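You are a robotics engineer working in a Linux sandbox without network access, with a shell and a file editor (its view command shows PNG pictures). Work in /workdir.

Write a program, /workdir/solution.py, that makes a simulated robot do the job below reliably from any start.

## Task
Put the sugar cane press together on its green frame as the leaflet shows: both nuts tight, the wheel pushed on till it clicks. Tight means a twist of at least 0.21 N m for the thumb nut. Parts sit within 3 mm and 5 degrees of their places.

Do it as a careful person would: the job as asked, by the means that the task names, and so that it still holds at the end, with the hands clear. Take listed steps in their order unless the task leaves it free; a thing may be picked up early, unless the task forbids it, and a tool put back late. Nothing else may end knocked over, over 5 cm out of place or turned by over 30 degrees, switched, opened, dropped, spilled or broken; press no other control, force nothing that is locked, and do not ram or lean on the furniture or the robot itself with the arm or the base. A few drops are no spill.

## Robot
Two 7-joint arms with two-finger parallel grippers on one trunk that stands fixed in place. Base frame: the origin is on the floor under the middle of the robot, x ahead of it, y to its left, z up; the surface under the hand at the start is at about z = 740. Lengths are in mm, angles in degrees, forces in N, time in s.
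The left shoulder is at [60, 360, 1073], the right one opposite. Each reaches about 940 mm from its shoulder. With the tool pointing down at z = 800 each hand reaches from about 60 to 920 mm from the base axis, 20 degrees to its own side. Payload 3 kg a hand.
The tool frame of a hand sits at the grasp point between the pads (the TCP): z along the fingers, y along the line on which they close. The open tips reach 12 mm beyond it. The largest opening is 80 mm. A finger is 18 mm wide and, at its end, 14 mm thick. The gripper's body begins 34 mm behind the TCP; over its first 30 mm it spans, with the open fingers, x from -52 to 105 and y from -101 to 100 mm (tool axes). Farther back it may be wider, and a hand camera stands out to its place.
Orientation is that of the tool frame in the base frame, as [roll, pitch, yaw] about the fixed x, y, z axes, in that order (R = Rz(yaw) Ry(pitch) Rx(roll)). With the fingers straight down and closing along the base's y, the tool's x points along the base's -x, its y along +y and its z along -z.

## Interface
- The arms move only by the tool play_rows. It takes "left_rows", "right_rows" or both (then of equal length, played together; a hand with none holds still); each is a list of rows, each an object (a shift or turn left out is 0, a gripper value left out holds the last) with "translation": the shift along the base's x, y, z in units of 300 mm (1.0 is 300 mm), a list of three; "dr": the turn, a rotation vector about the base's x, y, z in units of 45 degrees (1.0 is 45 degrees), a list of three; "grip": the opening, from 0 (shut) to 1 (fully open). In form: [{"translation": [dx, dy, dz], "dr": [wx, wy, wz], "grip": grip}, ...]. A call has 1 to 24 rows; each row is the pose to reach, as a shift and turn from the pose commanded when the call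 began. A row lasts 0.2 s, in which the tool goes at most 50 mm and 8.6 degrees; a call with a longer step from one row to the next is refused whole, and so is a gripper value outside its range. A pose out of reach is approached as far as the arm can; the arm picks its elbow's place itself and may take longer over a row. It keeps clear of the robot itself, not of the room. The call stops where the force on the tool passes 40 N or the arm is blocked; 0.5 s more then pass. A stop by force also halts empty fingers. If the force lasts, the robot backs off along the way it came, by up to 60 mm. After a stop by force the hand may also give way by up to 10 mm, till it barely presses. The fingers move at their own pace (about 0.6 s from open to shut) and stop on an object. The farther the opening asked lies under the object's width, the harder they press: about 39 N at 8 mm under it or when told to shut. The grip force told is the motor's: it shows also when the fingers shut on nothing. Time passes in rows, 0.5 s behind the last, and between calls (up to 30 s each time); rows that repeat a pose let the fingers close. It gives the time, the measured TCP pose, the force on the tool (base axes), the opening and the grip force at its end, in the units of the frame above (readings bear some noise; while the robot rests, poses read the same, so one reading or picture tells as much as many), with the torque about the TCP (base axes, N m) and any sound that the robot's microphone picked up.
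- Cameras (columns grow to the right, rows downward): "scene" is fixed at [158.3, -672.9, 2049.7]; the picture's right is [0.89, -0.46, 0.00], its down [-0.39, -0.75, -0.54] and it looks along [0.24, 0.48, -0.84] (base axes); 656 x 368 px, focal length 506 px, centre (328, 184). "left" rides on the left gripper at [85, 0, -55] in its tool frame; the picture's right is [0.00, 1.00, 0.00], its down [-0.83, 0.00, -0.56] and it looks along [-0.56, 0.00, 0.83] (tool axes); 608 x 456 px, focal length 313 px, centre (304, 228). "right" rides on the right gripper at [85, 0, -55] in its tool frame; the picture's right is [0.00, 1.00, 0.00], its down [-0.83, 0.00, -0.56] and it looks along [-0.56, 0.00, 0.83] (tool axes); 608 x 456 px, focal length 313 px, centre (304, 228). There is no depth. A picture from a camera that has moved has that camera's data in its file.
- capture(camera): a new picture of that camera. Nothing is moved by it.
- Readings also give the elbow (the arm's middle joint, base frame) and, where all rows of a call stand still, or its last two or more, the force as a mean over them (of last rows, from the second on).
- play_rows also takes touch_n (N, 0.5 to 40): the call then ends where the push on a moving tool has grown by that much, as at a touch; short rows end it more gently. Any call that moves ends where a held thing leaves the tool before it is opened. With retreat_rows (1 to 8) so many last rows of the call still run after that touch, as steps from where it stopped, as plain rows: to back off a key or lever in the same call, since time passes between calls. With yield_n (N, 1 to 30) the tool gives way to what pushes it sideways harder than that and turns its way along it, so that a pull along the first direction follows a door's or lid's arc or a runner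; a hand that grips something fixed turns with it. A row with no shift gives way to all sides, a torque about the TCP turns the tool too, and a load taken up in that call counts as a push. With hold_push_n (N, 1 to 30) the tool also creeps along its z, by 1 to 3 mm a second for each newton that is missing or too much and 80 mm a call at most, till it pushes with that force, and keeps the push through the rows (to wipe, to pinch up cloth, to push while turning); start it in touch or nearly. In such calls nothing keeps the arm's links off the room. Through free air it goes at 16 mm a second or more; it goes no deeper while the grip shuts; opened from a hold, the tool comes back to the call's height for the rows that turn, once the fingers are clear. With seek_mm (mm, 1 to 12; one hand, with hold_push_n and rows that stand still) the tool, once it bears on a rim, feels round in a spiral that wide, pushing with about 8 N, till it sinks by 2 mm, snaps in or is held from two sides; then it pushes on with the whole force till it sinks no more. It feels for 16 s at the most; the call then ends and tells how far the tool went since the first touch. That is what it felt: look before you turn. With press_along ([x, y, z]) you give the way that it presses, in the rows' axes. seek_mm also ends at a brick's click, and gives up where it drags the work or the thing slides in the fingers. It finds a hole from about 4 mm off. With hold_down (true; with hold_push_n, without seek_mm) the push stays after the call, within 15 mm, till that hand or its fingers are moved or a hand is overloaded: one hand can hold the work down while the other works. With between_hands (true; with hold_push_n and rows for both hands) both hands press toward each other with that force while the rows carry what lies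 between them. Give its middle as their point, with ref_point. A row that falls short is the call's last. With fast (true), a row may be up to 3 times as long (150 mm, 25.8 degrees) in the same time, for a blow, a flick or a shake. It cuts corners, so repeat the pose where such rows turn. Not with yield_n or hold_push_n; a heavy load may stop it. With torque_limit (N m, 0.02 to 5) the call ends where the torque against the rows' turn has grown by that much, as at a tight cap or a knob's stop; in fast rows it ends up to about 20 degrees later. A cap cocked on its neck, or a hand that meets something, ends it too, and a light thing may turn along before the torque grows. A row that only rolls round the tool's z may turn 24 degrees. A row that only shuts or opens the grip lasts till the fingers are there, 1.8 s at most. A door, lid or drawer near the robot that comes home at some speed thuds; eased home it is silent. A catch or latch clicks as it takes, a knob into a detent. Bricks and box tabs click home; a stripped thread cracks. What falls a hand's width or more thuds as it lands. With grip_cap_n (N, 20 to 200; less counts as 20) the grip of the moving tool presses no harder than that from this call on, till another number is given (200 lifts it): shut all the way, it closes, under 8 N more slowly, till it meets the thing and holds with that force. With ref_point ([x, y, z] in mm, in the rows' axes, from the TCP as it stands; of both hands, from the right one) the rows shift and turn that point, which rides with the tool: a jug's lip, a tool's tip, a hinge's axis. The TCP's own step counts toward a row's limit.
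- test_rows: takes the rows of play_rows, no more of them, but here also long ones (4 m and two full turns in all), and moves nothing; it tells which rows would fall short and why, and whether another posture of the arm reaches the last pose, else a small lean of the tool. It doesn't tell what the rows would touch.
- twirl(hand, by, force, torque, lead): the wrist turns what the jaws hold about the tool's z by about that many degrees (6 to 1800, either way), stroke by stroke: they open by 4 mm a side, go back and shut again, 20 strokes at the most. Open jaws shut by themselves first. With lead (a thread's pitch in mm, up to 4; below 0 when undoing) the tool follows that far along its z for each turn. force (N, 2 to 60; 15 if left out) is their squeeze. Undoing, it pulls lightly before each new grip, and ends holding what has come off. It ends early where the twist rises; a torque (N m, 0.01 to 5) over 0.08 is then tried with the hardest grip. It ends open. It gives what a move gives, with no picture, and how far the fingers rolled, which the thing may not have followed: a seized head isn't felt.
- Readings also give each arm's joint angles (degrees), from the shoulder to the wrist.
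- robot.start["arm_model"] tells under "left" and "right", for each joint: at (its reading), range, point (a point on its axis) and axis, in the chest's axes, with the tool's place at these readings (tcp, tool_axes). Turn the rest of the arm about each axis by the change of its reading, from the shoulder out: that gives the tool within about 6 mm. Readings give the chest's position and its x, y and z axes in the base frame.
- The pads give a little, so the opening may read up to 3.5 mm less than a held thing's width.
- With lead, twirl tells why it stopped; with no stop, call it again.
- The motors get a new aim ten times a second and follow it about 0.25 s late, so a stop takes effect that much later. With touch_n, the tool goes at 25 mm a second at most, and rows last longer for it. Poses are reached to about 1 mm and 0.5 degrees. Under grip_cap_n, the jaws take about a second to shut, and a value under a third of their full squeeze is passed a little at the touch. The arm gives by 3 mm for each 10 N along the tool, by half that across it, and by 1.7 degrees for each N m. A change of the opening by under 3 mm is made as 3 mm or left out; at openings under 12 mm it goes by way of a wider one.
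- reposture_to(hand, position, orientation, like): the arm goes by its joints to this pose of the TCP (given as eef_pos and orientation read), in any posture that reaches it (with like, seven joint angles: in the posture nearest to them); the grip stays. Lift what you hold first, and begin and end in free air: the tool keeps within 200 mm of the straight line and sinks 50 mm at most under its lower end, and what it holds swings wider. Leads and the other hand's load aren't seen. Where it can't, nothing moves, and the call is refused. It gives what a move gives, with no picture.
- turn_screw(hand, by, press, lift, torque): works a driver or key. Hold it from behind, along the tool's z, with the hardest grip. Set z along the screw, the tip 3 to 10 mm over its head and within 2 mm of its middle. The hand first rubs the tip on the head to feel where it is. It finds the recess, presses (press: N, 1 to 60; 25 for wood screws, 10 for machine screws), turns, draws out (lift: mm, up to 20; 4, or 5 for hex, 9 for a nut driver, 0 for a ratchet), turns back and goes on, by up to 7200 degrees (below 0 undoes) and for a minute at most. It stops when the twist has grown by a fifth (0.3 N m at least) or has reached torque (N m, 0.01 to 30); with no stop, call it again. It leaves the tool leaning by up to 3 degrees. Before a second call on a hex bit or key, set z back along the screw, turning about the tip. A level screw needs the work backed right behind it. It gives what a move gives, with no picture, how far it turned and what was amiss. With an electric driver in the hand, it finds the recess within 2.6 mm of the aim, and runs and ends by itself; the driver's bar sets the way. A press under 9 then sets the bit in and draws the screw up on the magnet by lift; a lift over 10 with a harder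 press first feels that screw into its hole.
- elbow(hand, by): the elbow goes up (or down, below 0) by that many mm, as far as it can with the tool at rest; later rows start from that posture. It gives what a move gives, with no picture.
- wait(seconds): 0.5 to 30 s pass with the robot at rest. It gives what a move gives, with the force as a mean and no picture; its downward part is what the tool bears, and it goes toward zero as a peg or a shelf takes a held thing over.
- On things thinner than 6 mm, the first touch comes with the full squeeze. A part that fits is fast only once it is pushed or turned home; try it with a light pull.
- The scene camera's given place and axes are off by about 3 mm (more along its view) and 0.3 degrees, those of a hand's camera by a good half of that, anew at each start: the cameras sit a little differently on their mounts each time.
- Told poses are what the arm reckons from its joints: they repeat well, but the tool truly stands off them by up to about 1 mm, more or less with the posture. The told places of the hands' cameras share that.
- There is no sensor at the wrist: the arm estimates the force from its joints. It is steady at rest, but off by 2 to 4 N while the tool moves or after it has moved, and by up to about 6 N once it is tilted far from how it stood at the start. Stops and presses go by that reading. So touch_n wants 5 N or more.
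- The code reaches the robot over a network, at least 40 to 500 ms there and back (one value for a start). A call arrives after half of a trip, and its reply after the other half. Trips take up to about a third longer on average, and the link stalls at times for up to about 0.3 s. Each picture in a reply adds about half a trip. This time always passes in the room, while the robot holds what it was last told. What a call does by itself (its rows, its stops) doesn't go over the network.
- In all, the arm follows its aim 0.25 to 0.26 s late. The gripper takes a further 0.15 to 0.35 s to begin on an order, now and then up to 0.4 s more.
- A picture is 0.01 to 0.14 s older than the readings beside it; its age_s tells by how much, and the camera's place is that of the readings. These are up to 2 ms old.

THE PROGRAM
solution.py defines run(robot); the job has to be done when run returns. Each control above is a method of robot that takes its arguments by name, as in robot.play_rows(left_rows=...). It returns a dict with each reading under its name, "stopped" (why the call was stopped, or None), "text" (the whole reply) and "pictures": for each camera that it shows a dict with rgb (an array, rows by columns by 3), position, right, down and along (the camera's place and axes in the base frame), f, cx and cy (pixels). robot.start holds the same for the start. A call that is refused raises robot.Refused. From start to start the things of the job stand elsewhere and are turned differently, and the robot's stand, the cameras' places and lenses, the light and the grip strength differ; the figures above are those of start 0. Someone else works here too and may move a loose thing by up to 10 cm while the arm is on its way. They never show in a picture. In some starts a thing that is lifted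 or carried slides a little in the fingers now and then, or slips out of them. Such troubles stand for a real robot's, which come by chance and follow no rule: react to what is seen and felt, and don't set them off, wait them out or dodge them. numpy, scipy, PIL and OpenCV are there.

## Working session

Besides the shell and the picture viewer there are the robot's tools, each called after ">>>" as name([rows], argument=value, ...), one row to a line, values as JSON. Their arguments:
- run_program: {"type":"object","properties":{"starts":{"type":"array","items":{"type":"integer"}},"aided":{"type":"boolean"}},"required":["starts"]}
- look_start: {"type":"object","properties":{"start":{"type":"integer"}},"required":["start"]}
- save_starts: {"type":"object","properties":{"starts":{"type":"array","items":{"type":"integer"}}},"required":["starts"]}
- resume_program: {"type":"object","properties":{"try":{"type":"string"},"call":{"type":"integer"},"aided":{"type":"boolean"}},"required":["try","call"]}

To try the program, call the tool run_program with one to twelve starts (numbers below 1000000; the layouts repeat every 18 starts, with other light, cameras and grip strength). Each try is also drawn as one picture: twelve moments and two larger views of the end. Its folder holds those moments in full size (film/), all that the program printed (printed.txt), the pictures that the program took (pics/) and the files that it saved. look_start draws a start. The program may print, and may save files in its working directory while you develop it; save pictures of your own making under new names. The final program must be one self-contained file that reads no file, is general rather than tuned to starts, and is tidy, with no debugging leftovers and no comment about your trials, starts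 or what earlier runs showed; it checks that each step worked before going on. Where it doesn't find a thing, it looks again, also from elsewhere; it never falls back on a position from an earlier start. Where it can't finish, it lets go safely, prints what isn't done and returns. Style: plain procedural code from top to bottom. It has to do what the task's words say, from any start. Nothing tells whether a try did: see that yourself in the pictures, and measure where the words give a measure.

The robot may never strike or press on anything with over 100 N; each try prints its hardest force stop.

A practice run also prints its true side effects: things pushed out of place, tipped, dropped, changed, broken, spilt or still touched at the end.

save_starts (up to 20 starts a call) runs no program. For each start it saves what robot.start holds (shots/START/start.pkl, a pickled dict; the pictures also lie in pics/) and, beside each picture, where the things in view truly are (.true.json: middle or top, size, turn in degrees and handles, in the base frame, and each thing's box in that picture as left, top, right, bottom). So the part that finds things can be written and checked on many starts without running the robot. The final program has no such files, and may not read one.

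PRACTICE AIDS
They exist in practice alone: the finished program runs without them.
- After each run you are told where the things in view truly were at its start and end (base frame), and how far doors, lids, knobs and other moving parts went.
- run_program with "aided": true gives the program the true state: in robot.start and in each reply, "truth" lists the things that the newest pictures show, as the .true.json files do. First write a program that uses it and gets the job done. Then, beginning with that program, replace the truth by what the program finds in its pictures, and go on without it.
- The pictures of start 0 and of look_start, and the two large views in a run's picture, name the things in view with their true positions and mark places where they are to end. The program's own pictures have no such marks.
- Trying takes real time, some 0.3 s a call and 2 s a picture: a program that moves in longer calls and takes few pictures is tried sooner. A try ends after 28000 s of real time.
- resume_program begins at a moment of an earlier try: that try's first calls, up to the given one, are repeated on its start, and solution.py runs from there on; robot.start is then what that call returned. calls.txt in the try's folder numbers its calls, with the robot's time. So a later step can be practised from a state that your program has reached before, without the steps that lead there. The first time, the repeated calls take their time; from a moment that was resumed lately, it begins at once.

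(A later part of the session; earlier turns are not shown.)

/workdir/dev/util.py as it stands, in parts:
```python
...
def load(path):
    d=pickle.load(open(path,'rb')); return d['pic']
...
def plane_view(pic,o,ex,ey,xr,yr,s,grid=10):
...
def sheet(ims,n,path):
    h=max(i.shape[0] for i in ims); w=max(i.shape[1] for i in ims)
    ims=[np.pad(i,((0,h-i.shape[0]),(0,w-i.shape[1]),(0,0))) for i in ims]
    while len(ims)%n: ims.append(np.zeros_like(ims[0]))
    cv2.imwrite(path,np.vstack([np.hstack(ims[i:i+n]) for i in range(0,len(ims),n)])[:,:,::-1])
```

View /workdir/start0/pics/000_scene.png

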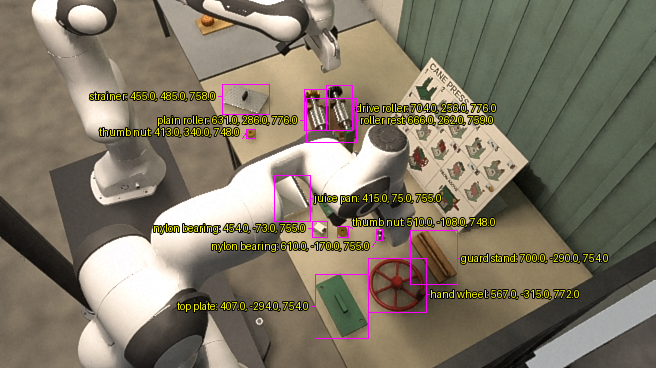

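```bash
cd /workdir && ls runs/* | head -80; python3 -c "
import pickle,json
s=pickle.load(open('shots/0/start.pkl','rb'))
print(s.keys())
print(json.dumps(s['arm_model'],indent=0,default=lambda a:a.tolist()).replace('\n',''))
print(s['text'])
"; cat shots/0/pics/000_scene.true.json
```

```text
runs/002_start1:
calls.txt
film
film.png
pics
printed.txt
solution.py

runs/003_start1:
calls.txt
film
film.png
leaf0.pkl
leaf0.png
leaf1.pkl
leaf1.png
leaf2.pkl
leaf2.png
leaf3.pkl
leaf3.png
leaf4.pkl
leaf4.png
leaf5.pkl
leaf5.png
leaf6.pkl
leaf6.png
leaf7.pkl
leaf7.png
leaf8.pkl
leaf8.png
leaf9.pkl
leaf9.png
pics
printed.txt
solution.py

runs/004_start1:
bronze0.pkl
bronze0.png
bronze1.pkl
bronze1.png
bronze2.pkl
bronze2.png
calls.txt
film
film.png
fr0.pkl
fr0.png
fr1.pkl
fr1.png
fr10.pkl
fr10.png
fr11.pkl
fr11.png
fr12.pkl
fr12.png
fr13.pkl
fr13.png
fr14.pkl
fr14.png
fr15.pkl
fr15.png
fr16.pkl
fr16.png
fr2.pkl
fr2.png
fr3.pkl
fr3.png
fr4.pkl
fr4.png
fr5.pkl
fr5.png
fr6.pkl
fr6.png
fr7.pkl
fr7.png
fr8.pkl
fr8.png
fr9.pkl
fr9.png
dict_keys(['stopped', 'text', 'time_s', 'left_eef_pos', 'left_orientation', 'left_force', 'left_wrist_torque', 'left_gripper_width', 'left_grasp_force', 'left_joint angles', 'left_elbow', 'right_eef_pos', 'right_orientation', 'right_force', 'right_wrist_torque', 'right_gripper_width', 'right_grasp_force', 'right_joint angles', 'right_elbow', 'chest position', 'chest axes', 'pictures', 'arm_model'])
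{"left": {"at": [9.14,0.13,4.96,113.56,-0.02,66.29,14.09],"range": [[-164.0,164.0],[-99.0,99.0],[-164.0,164.0],[6.0,174.0],[-164.0,164.0],[-33.0,179.0],[-209.0,119.0]],"point": [[60.0,360.0,0.0],[60.0,360.0,0.0],[60.7,359.9,316.0],[140.7,339.8,315.8],[513.9,246.0,237.1],[513.9,246.0,237.1],[599.3,224.6,130.1]],"axis": [[0.0,0.0,-1.0],[0.1588,0.9873,0.0],[-0.0023,0.0004,-1.0],[0.2436,0.9699,-0.0002],[-0.8881,0.2231,0.4018],[0.2437,0.9698,0.0001],[-0.0002,0.0,1.0]],"slides": [false,false,false,false,false,false,false],"tcp": [599.3,224.6,30.1],"tool_axes": [[-1.0,0.0003,-0.0002],[0.0003,1.0,0.0],[0.0002,0.0,-1.0]]},"right": {"at": [6.54,-16.17,7.27,135.1,2.37,60.9,12.44],"range": [[-164.0,164.0],[-99.0,99.0],[-164.0,164.0],[6.0,174.0],[-164.0,164.0],[-33.0,179.0],[-209.0,119.0]],"point": [[60.0,-360.0,0.0],[60.0,-360.0,0.0],[-27.4,-370.0,303.5],[49.5,-350.7,326.3],[415.7,-266.8,212.0],[415.7,-266.8,212.0],[501.8,-247.8,105.1]],"axis": [[0.0,0.0,1.0],[-0.1139,0.9935,0.0],[-0.2767,-0.0317,0.9604],[-0.2336,0.9717,-0.0352],[0.854,0.1877,-0.4853],[-0.2142,0.9768,0.001],[0.0009,0.0012,-1.0]],"slides": [false,false,false,false,false,false,false],"tcp": [501.9,-247.7,5.1],"tool_axes": [[-1.0,0.0012,-0.0009],[0.0012,1.0,0.0012],[0.0009,0.0012,-1.0]]}}
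time_s: 0.0
left_eef_pos: [599.4, 224.6, 1103.1]
left_orientation: [180.0, 0.0, 180.0]
left_force: [0.0, 0.0, 0.0]
left_wrist_torque: [0.0, 0.0, 0.0]
left_gripper_width: 79.9
left_grasp_force: 0.1
left_joint angles: [9.1, 0.1, 5.0, 113.6, 0.0, 66.3, 14.1]
left_elbow: [141.1, 339.9, 1389.1]
right_eef_pos: [501.9, -247.7, 1078.1]
right_orientation: [179.9, 0.1, 179.9]
right_force: [0.0, 0.0, 0.0]
right_wrist_torque: [0.0, 0.0, 0.0]
right_gripper_width: 79.9
right_grasp_force: 0.1
right_joint angles: [6.5, -16.2, 7.3, 135.1, 2.4, 60.9, 12.4]
right_elbow: [49.1, -351.0, 1399.0]
chest position: [0.0, -0.0, 1073.0]
chest axes: [[1.0, 0.0, 0.0], [0.0, 1.0, 0.0], [0.0, 0.0, 1.0]]
{"time_s": 0.0, "things": [{"name": "juice pan", "centre": [415.0, 75.0, 755.0], "size": [98.0, 150.0, 30.0], "yaw": 179.0, "tilt": 0, "foot_top_z": [740.0, 770.0], "box": [274, 175, 310, 221]}, {"name": "strainer", "centre": [455.0, 485.0, 758.0], "size": [86.0, 138.0, 36.0], "yaw": -139.0, "tilt": 0, "foot_top_z": [740.0, 776.0], "box": [222, 84, 269, 114]}, {"name": "plain roller", "centre": [631.0, 286.0, 776.0], "size": [50.0, 51.0, 192.0], "yaw": -103.0, "tilt": 90, "foot_top_z": [751.0, 801.0], "box": [304, 89, 329, 130]}, {"name": "drive roller", "centre": [704.0, 256.0, 776.0], "size": [50.0, 51.0, 218.0], "yaw": -103.0, "tilt": 90, "foot_top_z": [751.0, 801.0], "box": [326, 85, 352, 130]}, {"name": "bronze bearing", "centre": [684.0, -94.0, 764.0], "size": [21.0, 36.0, 48.0], "yaw": -138.0, "tilt": 0, "foot_top_z": [740.0, 788.0]}, {"name": "nylon bearing", "centre": [454.0, -73.0, 755.0], "size": [21.0, 36.0, 29.0], "yaw": -153.0, "tilt": 0, "foot_top_z": [740.0, 769.0], "box": [312, 221, 327, 237]}, {"name": "bronze bearing", "centre": [525.0, 155.0, 764.0], "size": [21.0, 36.0, 48.0], "yaw":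 36.0, "tilt": 0, "foot_top_z": [740.0, 788.0]}, {"name": "nylon bearing", "centre": [610.0, -170.0, 755.0], "size": [21.0, 36.0, 29.0], "yaw": -105.0, "tilt": 0, "foot_top_z": [740.0, 769.0], "box": [376, 229, 382, 240]}, {"name": "finger guard", "centre": [703.0, 11.0, 753.0], "size": [130.0, 27.0, 100.0], "yaw": -57.0, "tilt": 90, "foot_top_z": [740.0, 767.0]}, {"name": "top plate", "centre": [407.0, -294.0, 754.0], "size": [156.0, 76.0, 28.0], "yaw": -90.0, "tilt": 0, "foot_top_z": [740.0, 768.0], "box": [315, 274, 368, 338]}, {"name": "thumb nut", "centre": [413.0, 340.0, 748.0], "size": [30.0, 29.0, 16.0], "yaw": 12.0, "tilt": 0, "foot_top_z": [740.0, 756.0], "box": [246, 129, 255, 138]}, {"name": "thumb nut", "centre": [510.0, -108.0, 748.0], "size": [30.0, 29.0, 16.0], "yaw": -114.0, "tilt": 0, "foot_top_z": [740.0, 756.0], "box": [337, 226, 348, 237]}, {"name": "hand wheel", "centre": [567.0, -315.0, 772.0], "size": [157.0, 152.0, 64.0], "yaw": -64.0, "tilt": 0, "foot_top_z": [740.0, 804.0], "box": [368, 258, 426, 312]}, {"name": "roller rest", "centre": [666.0, 262.0, 759.0], "size": [150.0, 132.0, 38.0], "yaw": -103.0, "tilt": 0, "foot_top_z": [740.0, 778.0], "box": [306, 98, 356, 142]}, {"name": "guard stand", "centre": [700.0, -290.0, 754.0], "size": [150.0, 60.0, 28.0], "yaw": -90.0, "tilt": 0, "foot_top_z": [740.0, 768.0], "box": [410, 230, 457, 284]}]}
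```

```bash
cd /workdir && python3 -c "
import sys; sys.path.insert(0,'dev')
from util import *
ims=[cv2.rotate(load(f'runs/004_start1/fr{i}.pkl')['rgb'],cv2.ROTATE_180) for i in (0,2,4,7,9,12)]
ims=[(255*(i/255.)**0.7).astype(np.uint8) for i in ims]
sheet(ims,3,'pics/a.png')
ims=[cv2.rotate(load(f'runs/003_start1/leaf{i}.pkl')['rgb'],cv2.ROTATE_180) for i in (0,1,2,3,4,5)]
sheet(ims,3,'pics/b.png')
"; ls pics
```

```text
a.png
b.png
c.png
l0.png
l1.png
l2.png
l3.png
rights0.png
rights1.png
scenes0.png
scenes1.png
```

View /workdir/pics/a.png

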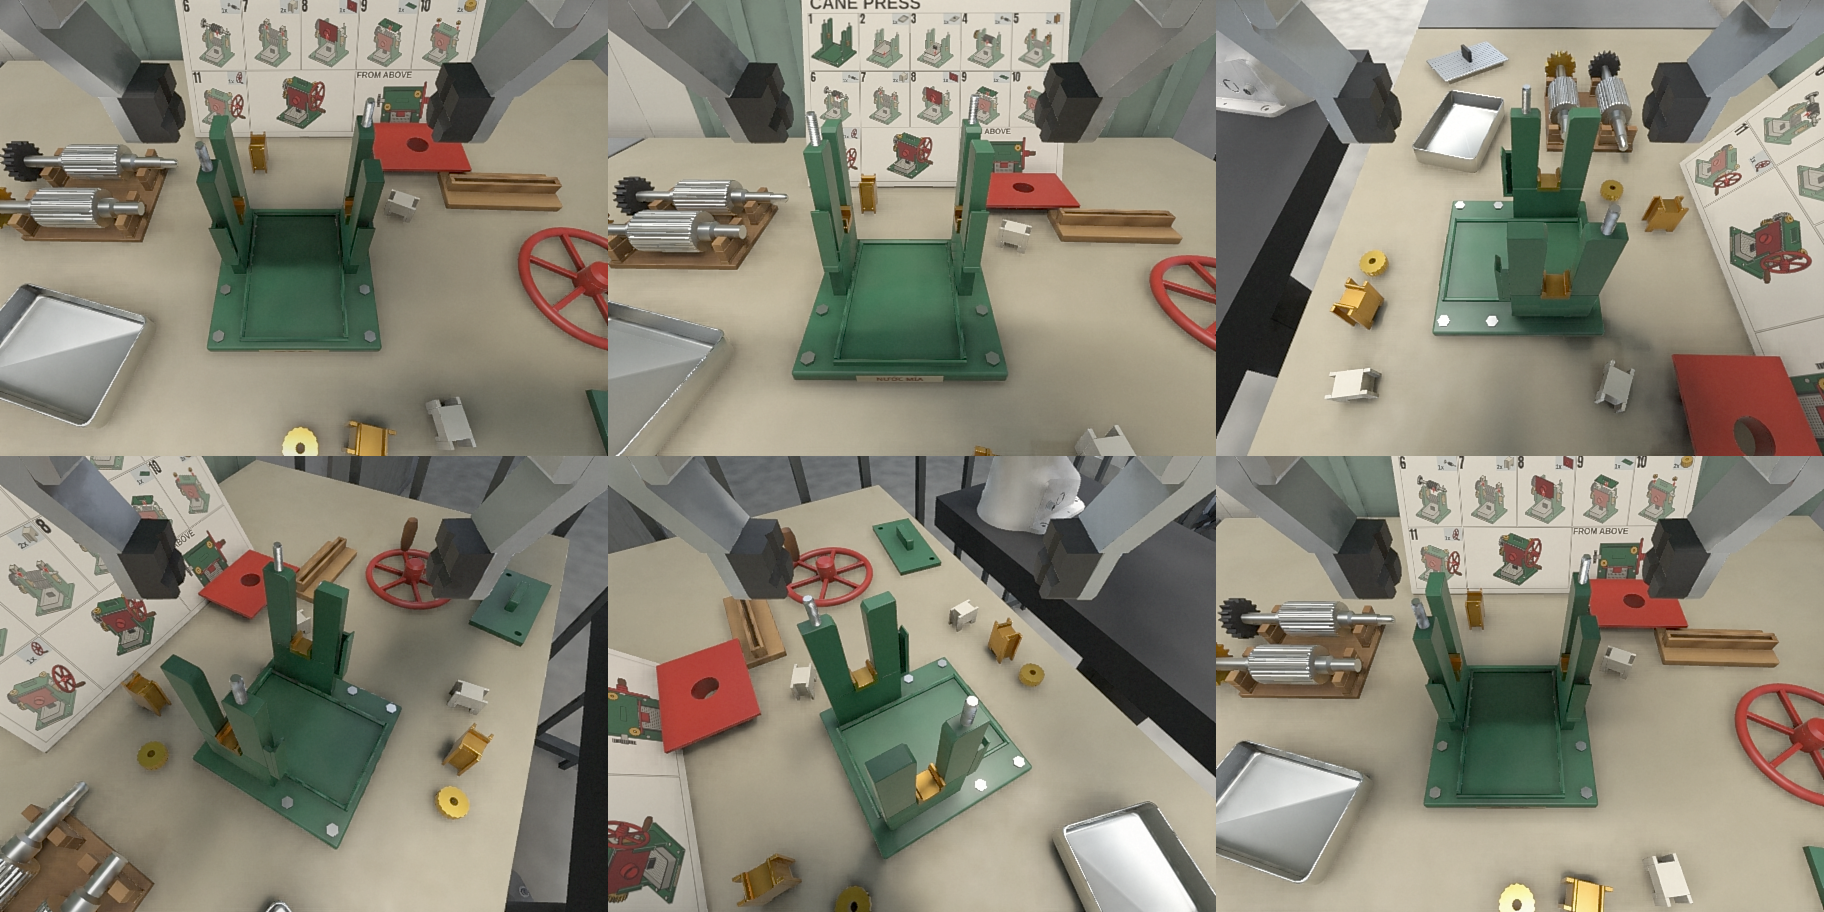

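View /workdir/pics/b.png

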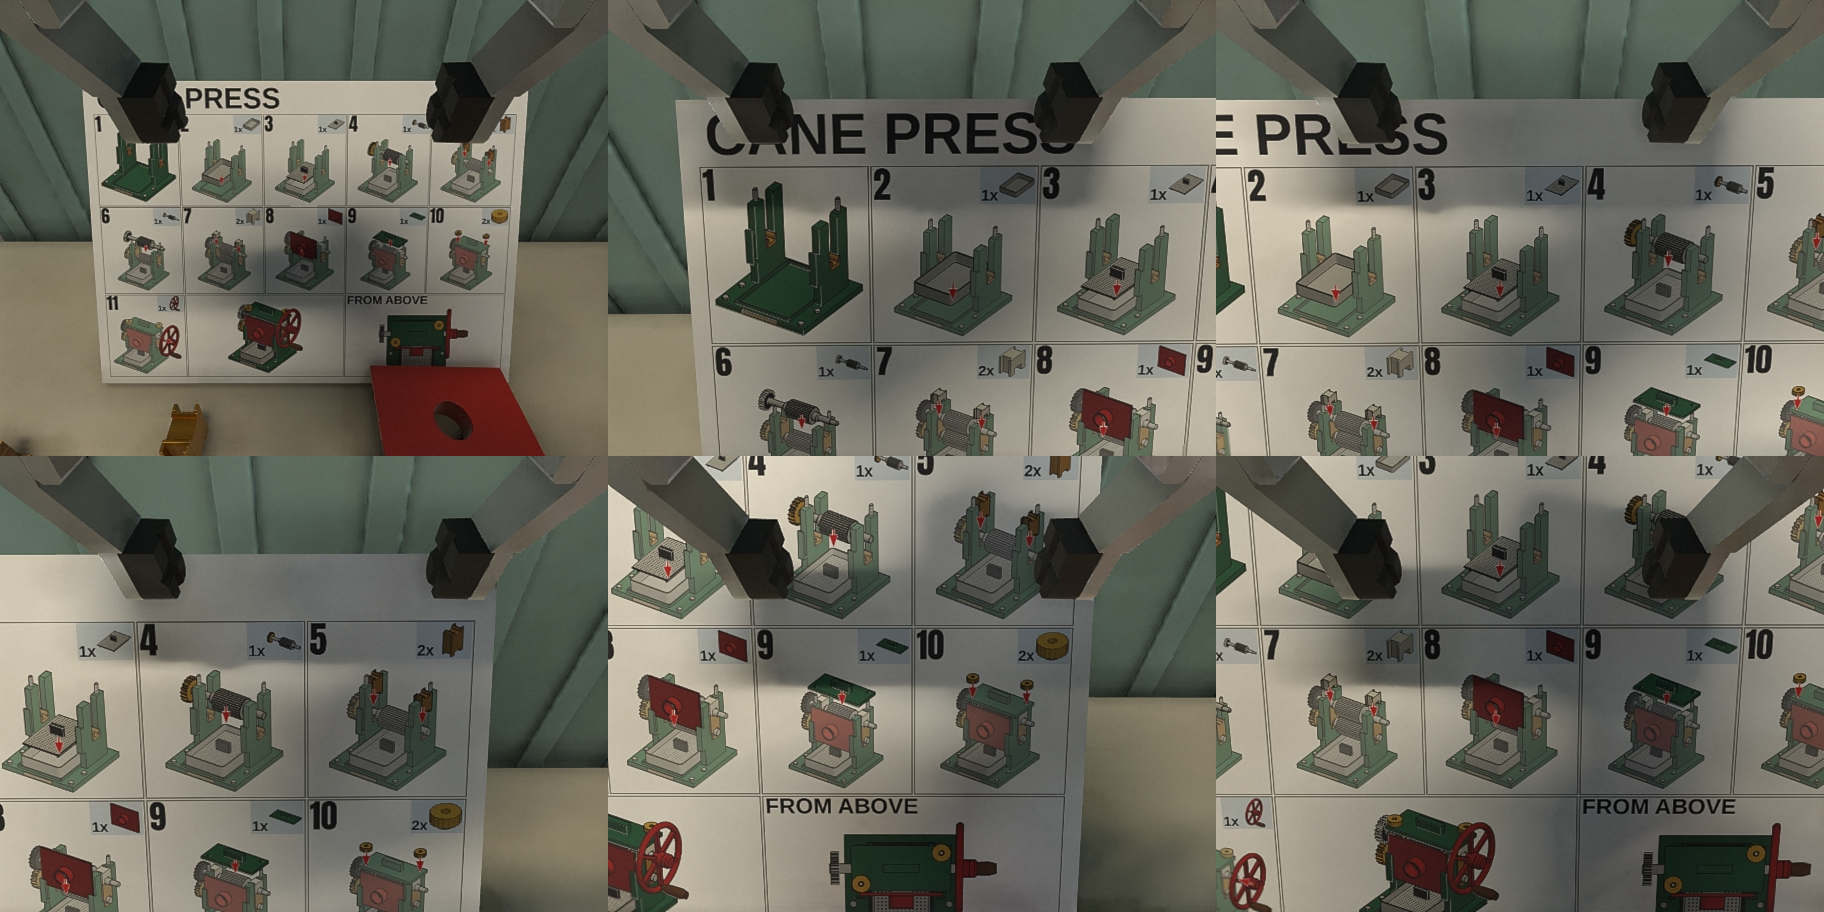

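View /workdir/pics/scenes0.png

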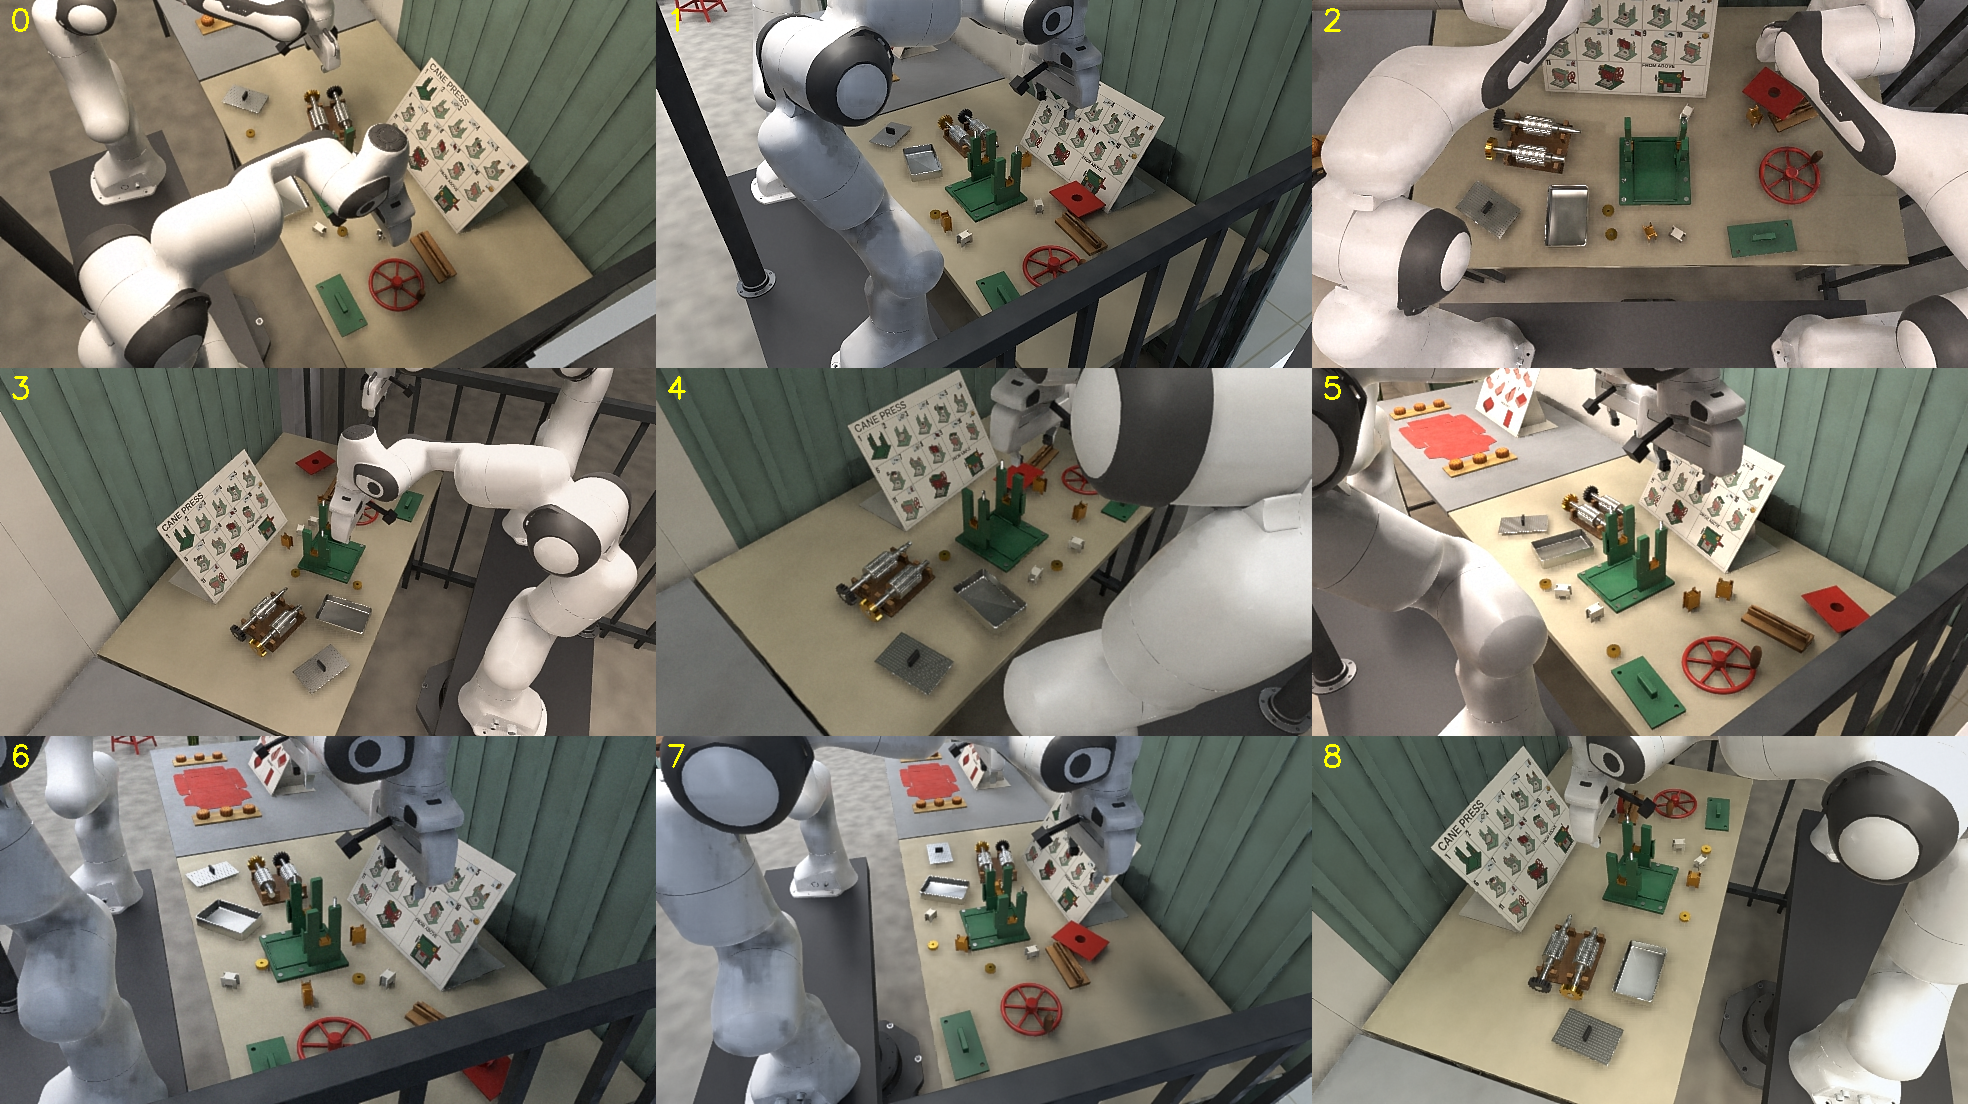

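```bash
cd /workdir && python3 -c "
import sys; sys.path.insert(0,'dev')
from util import *
ims=[load(f'runs/005_start1/hand{i}.pkl')['rgb'] for i in range(6)]
ims=[(255*(i/255.)**0.7).astype(np.uint8) for i in ims]
sheet(ims,3,'pics/a.png')
"; cat dev/e3.py; cat runs/005_start1/calls.txt | head -20
```

```text
def run(robot):
    init(robot)
    def shot(h,name,t,d,yaw,pitch):
        p,R=look_pose(t,d,yaw,pitch)
        r=move(robot,h,p,R,hold=1); print(name,np.round(p),r[h+'_joint angles'],err(h))
        snap(robot,h,name)
    H=np.array([480.,200,1080])
    move(robot,'left',H,DOWN)
    for i,(yaw,g) in enumerate([(0,80),(-90,80),(-90,0),(-180,30)]):
        move(robot,'left',H,Rz(yaw)@DOWN,grip=g,hold=4)
        shot('right',f'hand{i}',H+[0,0,70],330,90,-56)
        pickle.dump(pose(LAST['r'],'left'),open(f'hand{i}_pose.pkl','wb'))
        print(LAST['r']['left_joint angles'])
    move(robot,'left',H,Rz(-90)@DOWN,grip=30)
    shot('right',f'hand4',H+[0,0,10],200,90,-56)
    pickle.dump(pose(LAST['r'],'left'),open(f'hand4_pose.pkl','wb'))
    move(robot,'left',H,DOWN,grip=30)
    shot('right',f'hand5',H+[0,0,10],260,90,-56)
    pickle.dump(pose(LAST['r'],'left'),open(f'hand5_pose.pkl','wb'))
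    move(robot,'right',[450,-400,1050],Rz(45)@DOWN)
    move(robot,'left',[380,430,1000],DOWN,grip=80)
    shot('left','strainer3',[379,431,755],190,-56,34)
    shot('left','strainer4',[379,431,755],230,-146,-28)
    shot('left','strainer5',[379,431,755],230,-56,-28)
    move(robot,'left',[380,300,1000],DOWN,grip=80)
    shot('left','pan3',[392,219,755],230,-105,-28)
    move(robot,'left',[380,400,1050],DOWN,grip=80)
    shot('right','wheel3',[468,-347,765],260,90,-30)
    shot('right','guard3',[677,-186,755],210,90,-30)
    shot('right','guard4',[677,-186,765],170,90,25)
    move(robot,'right',[450,-400,1050],Rz(45)@DOWN)
    shot('right','plate3',[311,-362,750],230,83,-28)
    move(robot,'right',[331,-300,900],Rz(83)@DOWN)
    shot('right','nylon3',[331,-146,755],150,97,-25)
    move(robot,'right',[331,-200,900],Rz(83)@DOWN)
    shot('right','nylon4',[331,-146,769],120,97,34)
    shot('right','bronze4',[317,-72,788],120,79,34)
    shot('right','nut1',[313,-17,756],120,79,34)
    move(robot,'right',[450,-200,1050],Rz(90)@DOWN)
    shot('right','fr17',[517,-75,900],130,90,-30)
    move(robot,'right',[450,-200,1050],Rz(90)@DOWN)
    shot('right','fr18',[480,-75,860],150,90,20)
    shot('right','fr19',[480,-40,860],170,90,34)
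    shot('right','fr20',[480,53,860],170,90,34)
    shot('right','fr21',[480,53,860],170,90,0)
1 1.8 s play_rows
2 3.5 s play_rows
3 7.0 s play_rows
4 7.2 s capture
5 11.2 s play_rows
6 12.3 s play_rows
7 12.4 s capture
8 14.8 s play_rows
9 15.9 s play_rows
10 16.1 s capture
11 20.2 s play_rows
12 21.2 s play_rows
13 21.4 s capture
14 24.6 s play_rows
15 26.3 s play_rows
16 26.5 s capture
17 29.7 s play_rows
18 31.0 s play_rows
19 31.2 s capture
20 34.0 s play_rows
```

View /workdir/pics/a.png

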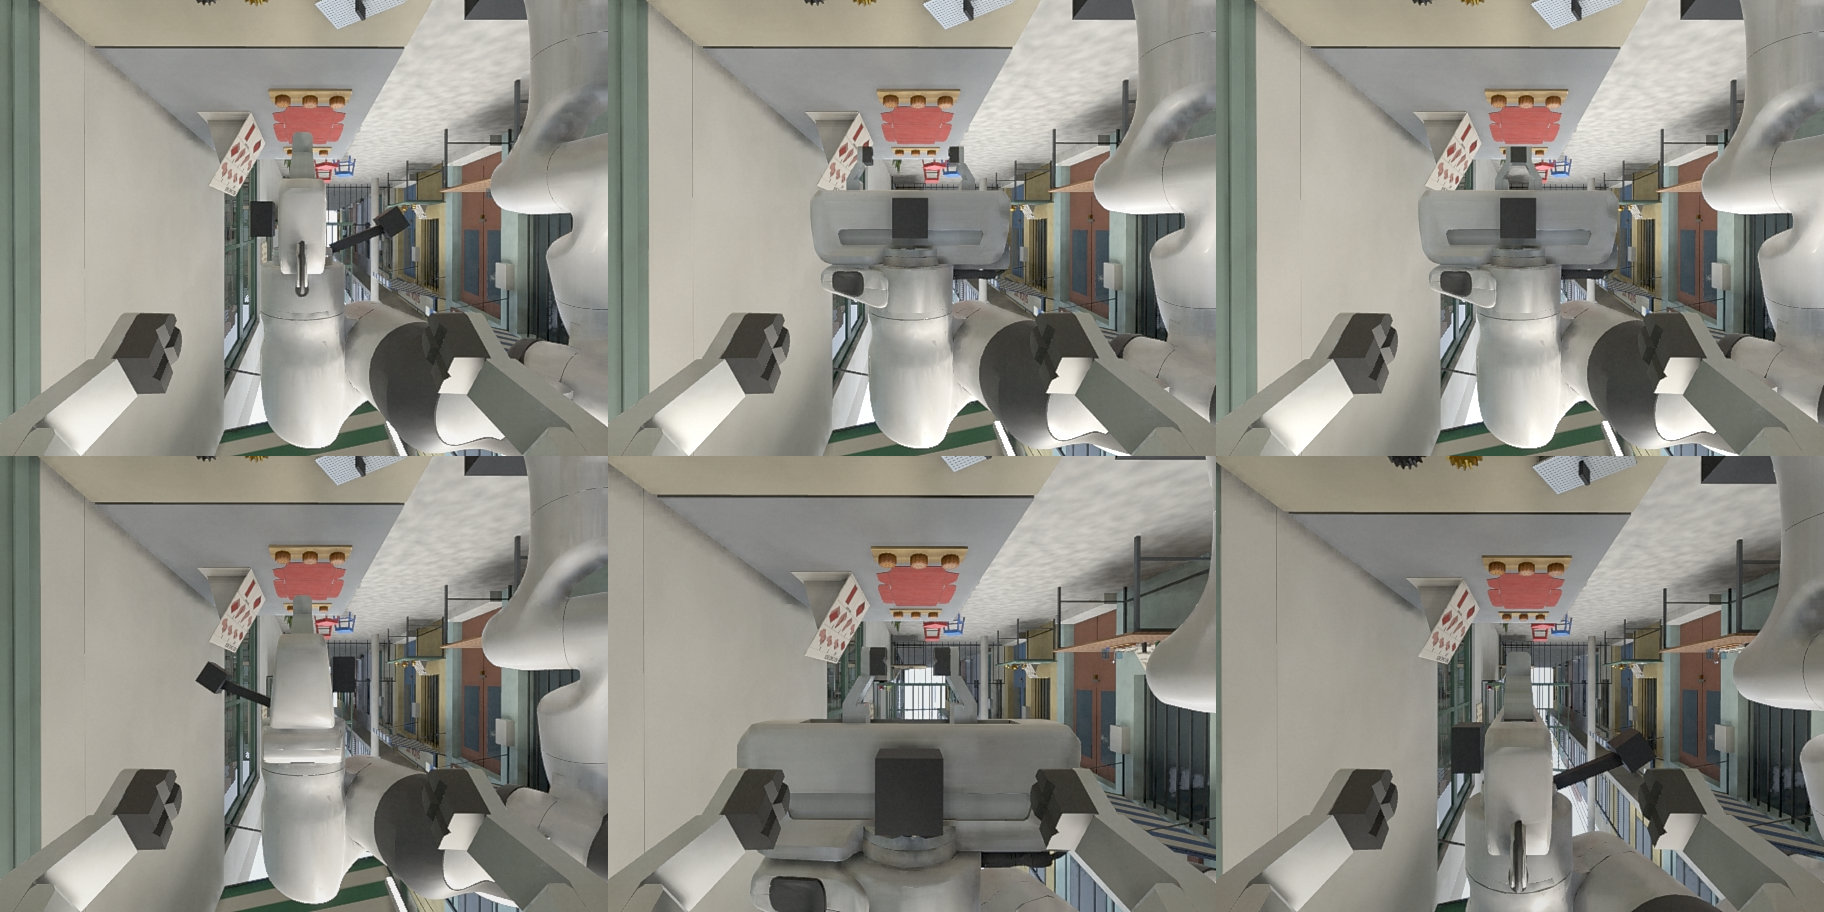

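```bash
cd /workdir && python3 -c "
import sys; sys.path.insert(0,'dev')
from util import *
ims=[]
for i in range(18):
    s=pickle.load(open(f'shots/{i}/start.pkl','rb'))
    p=s['pictures']['scene']
    im=plane_view(p,(0,0,740),(0,-1,0),(1,0,0),(-800,900),(100,1200),0.27,100)
    cv2.putText(im,str(i),(40,60),0,1,(255,255,0),2)
    ims.append(im)
sheet(ims,4,'pics/a.png')
"
```

```text
(no output)
```

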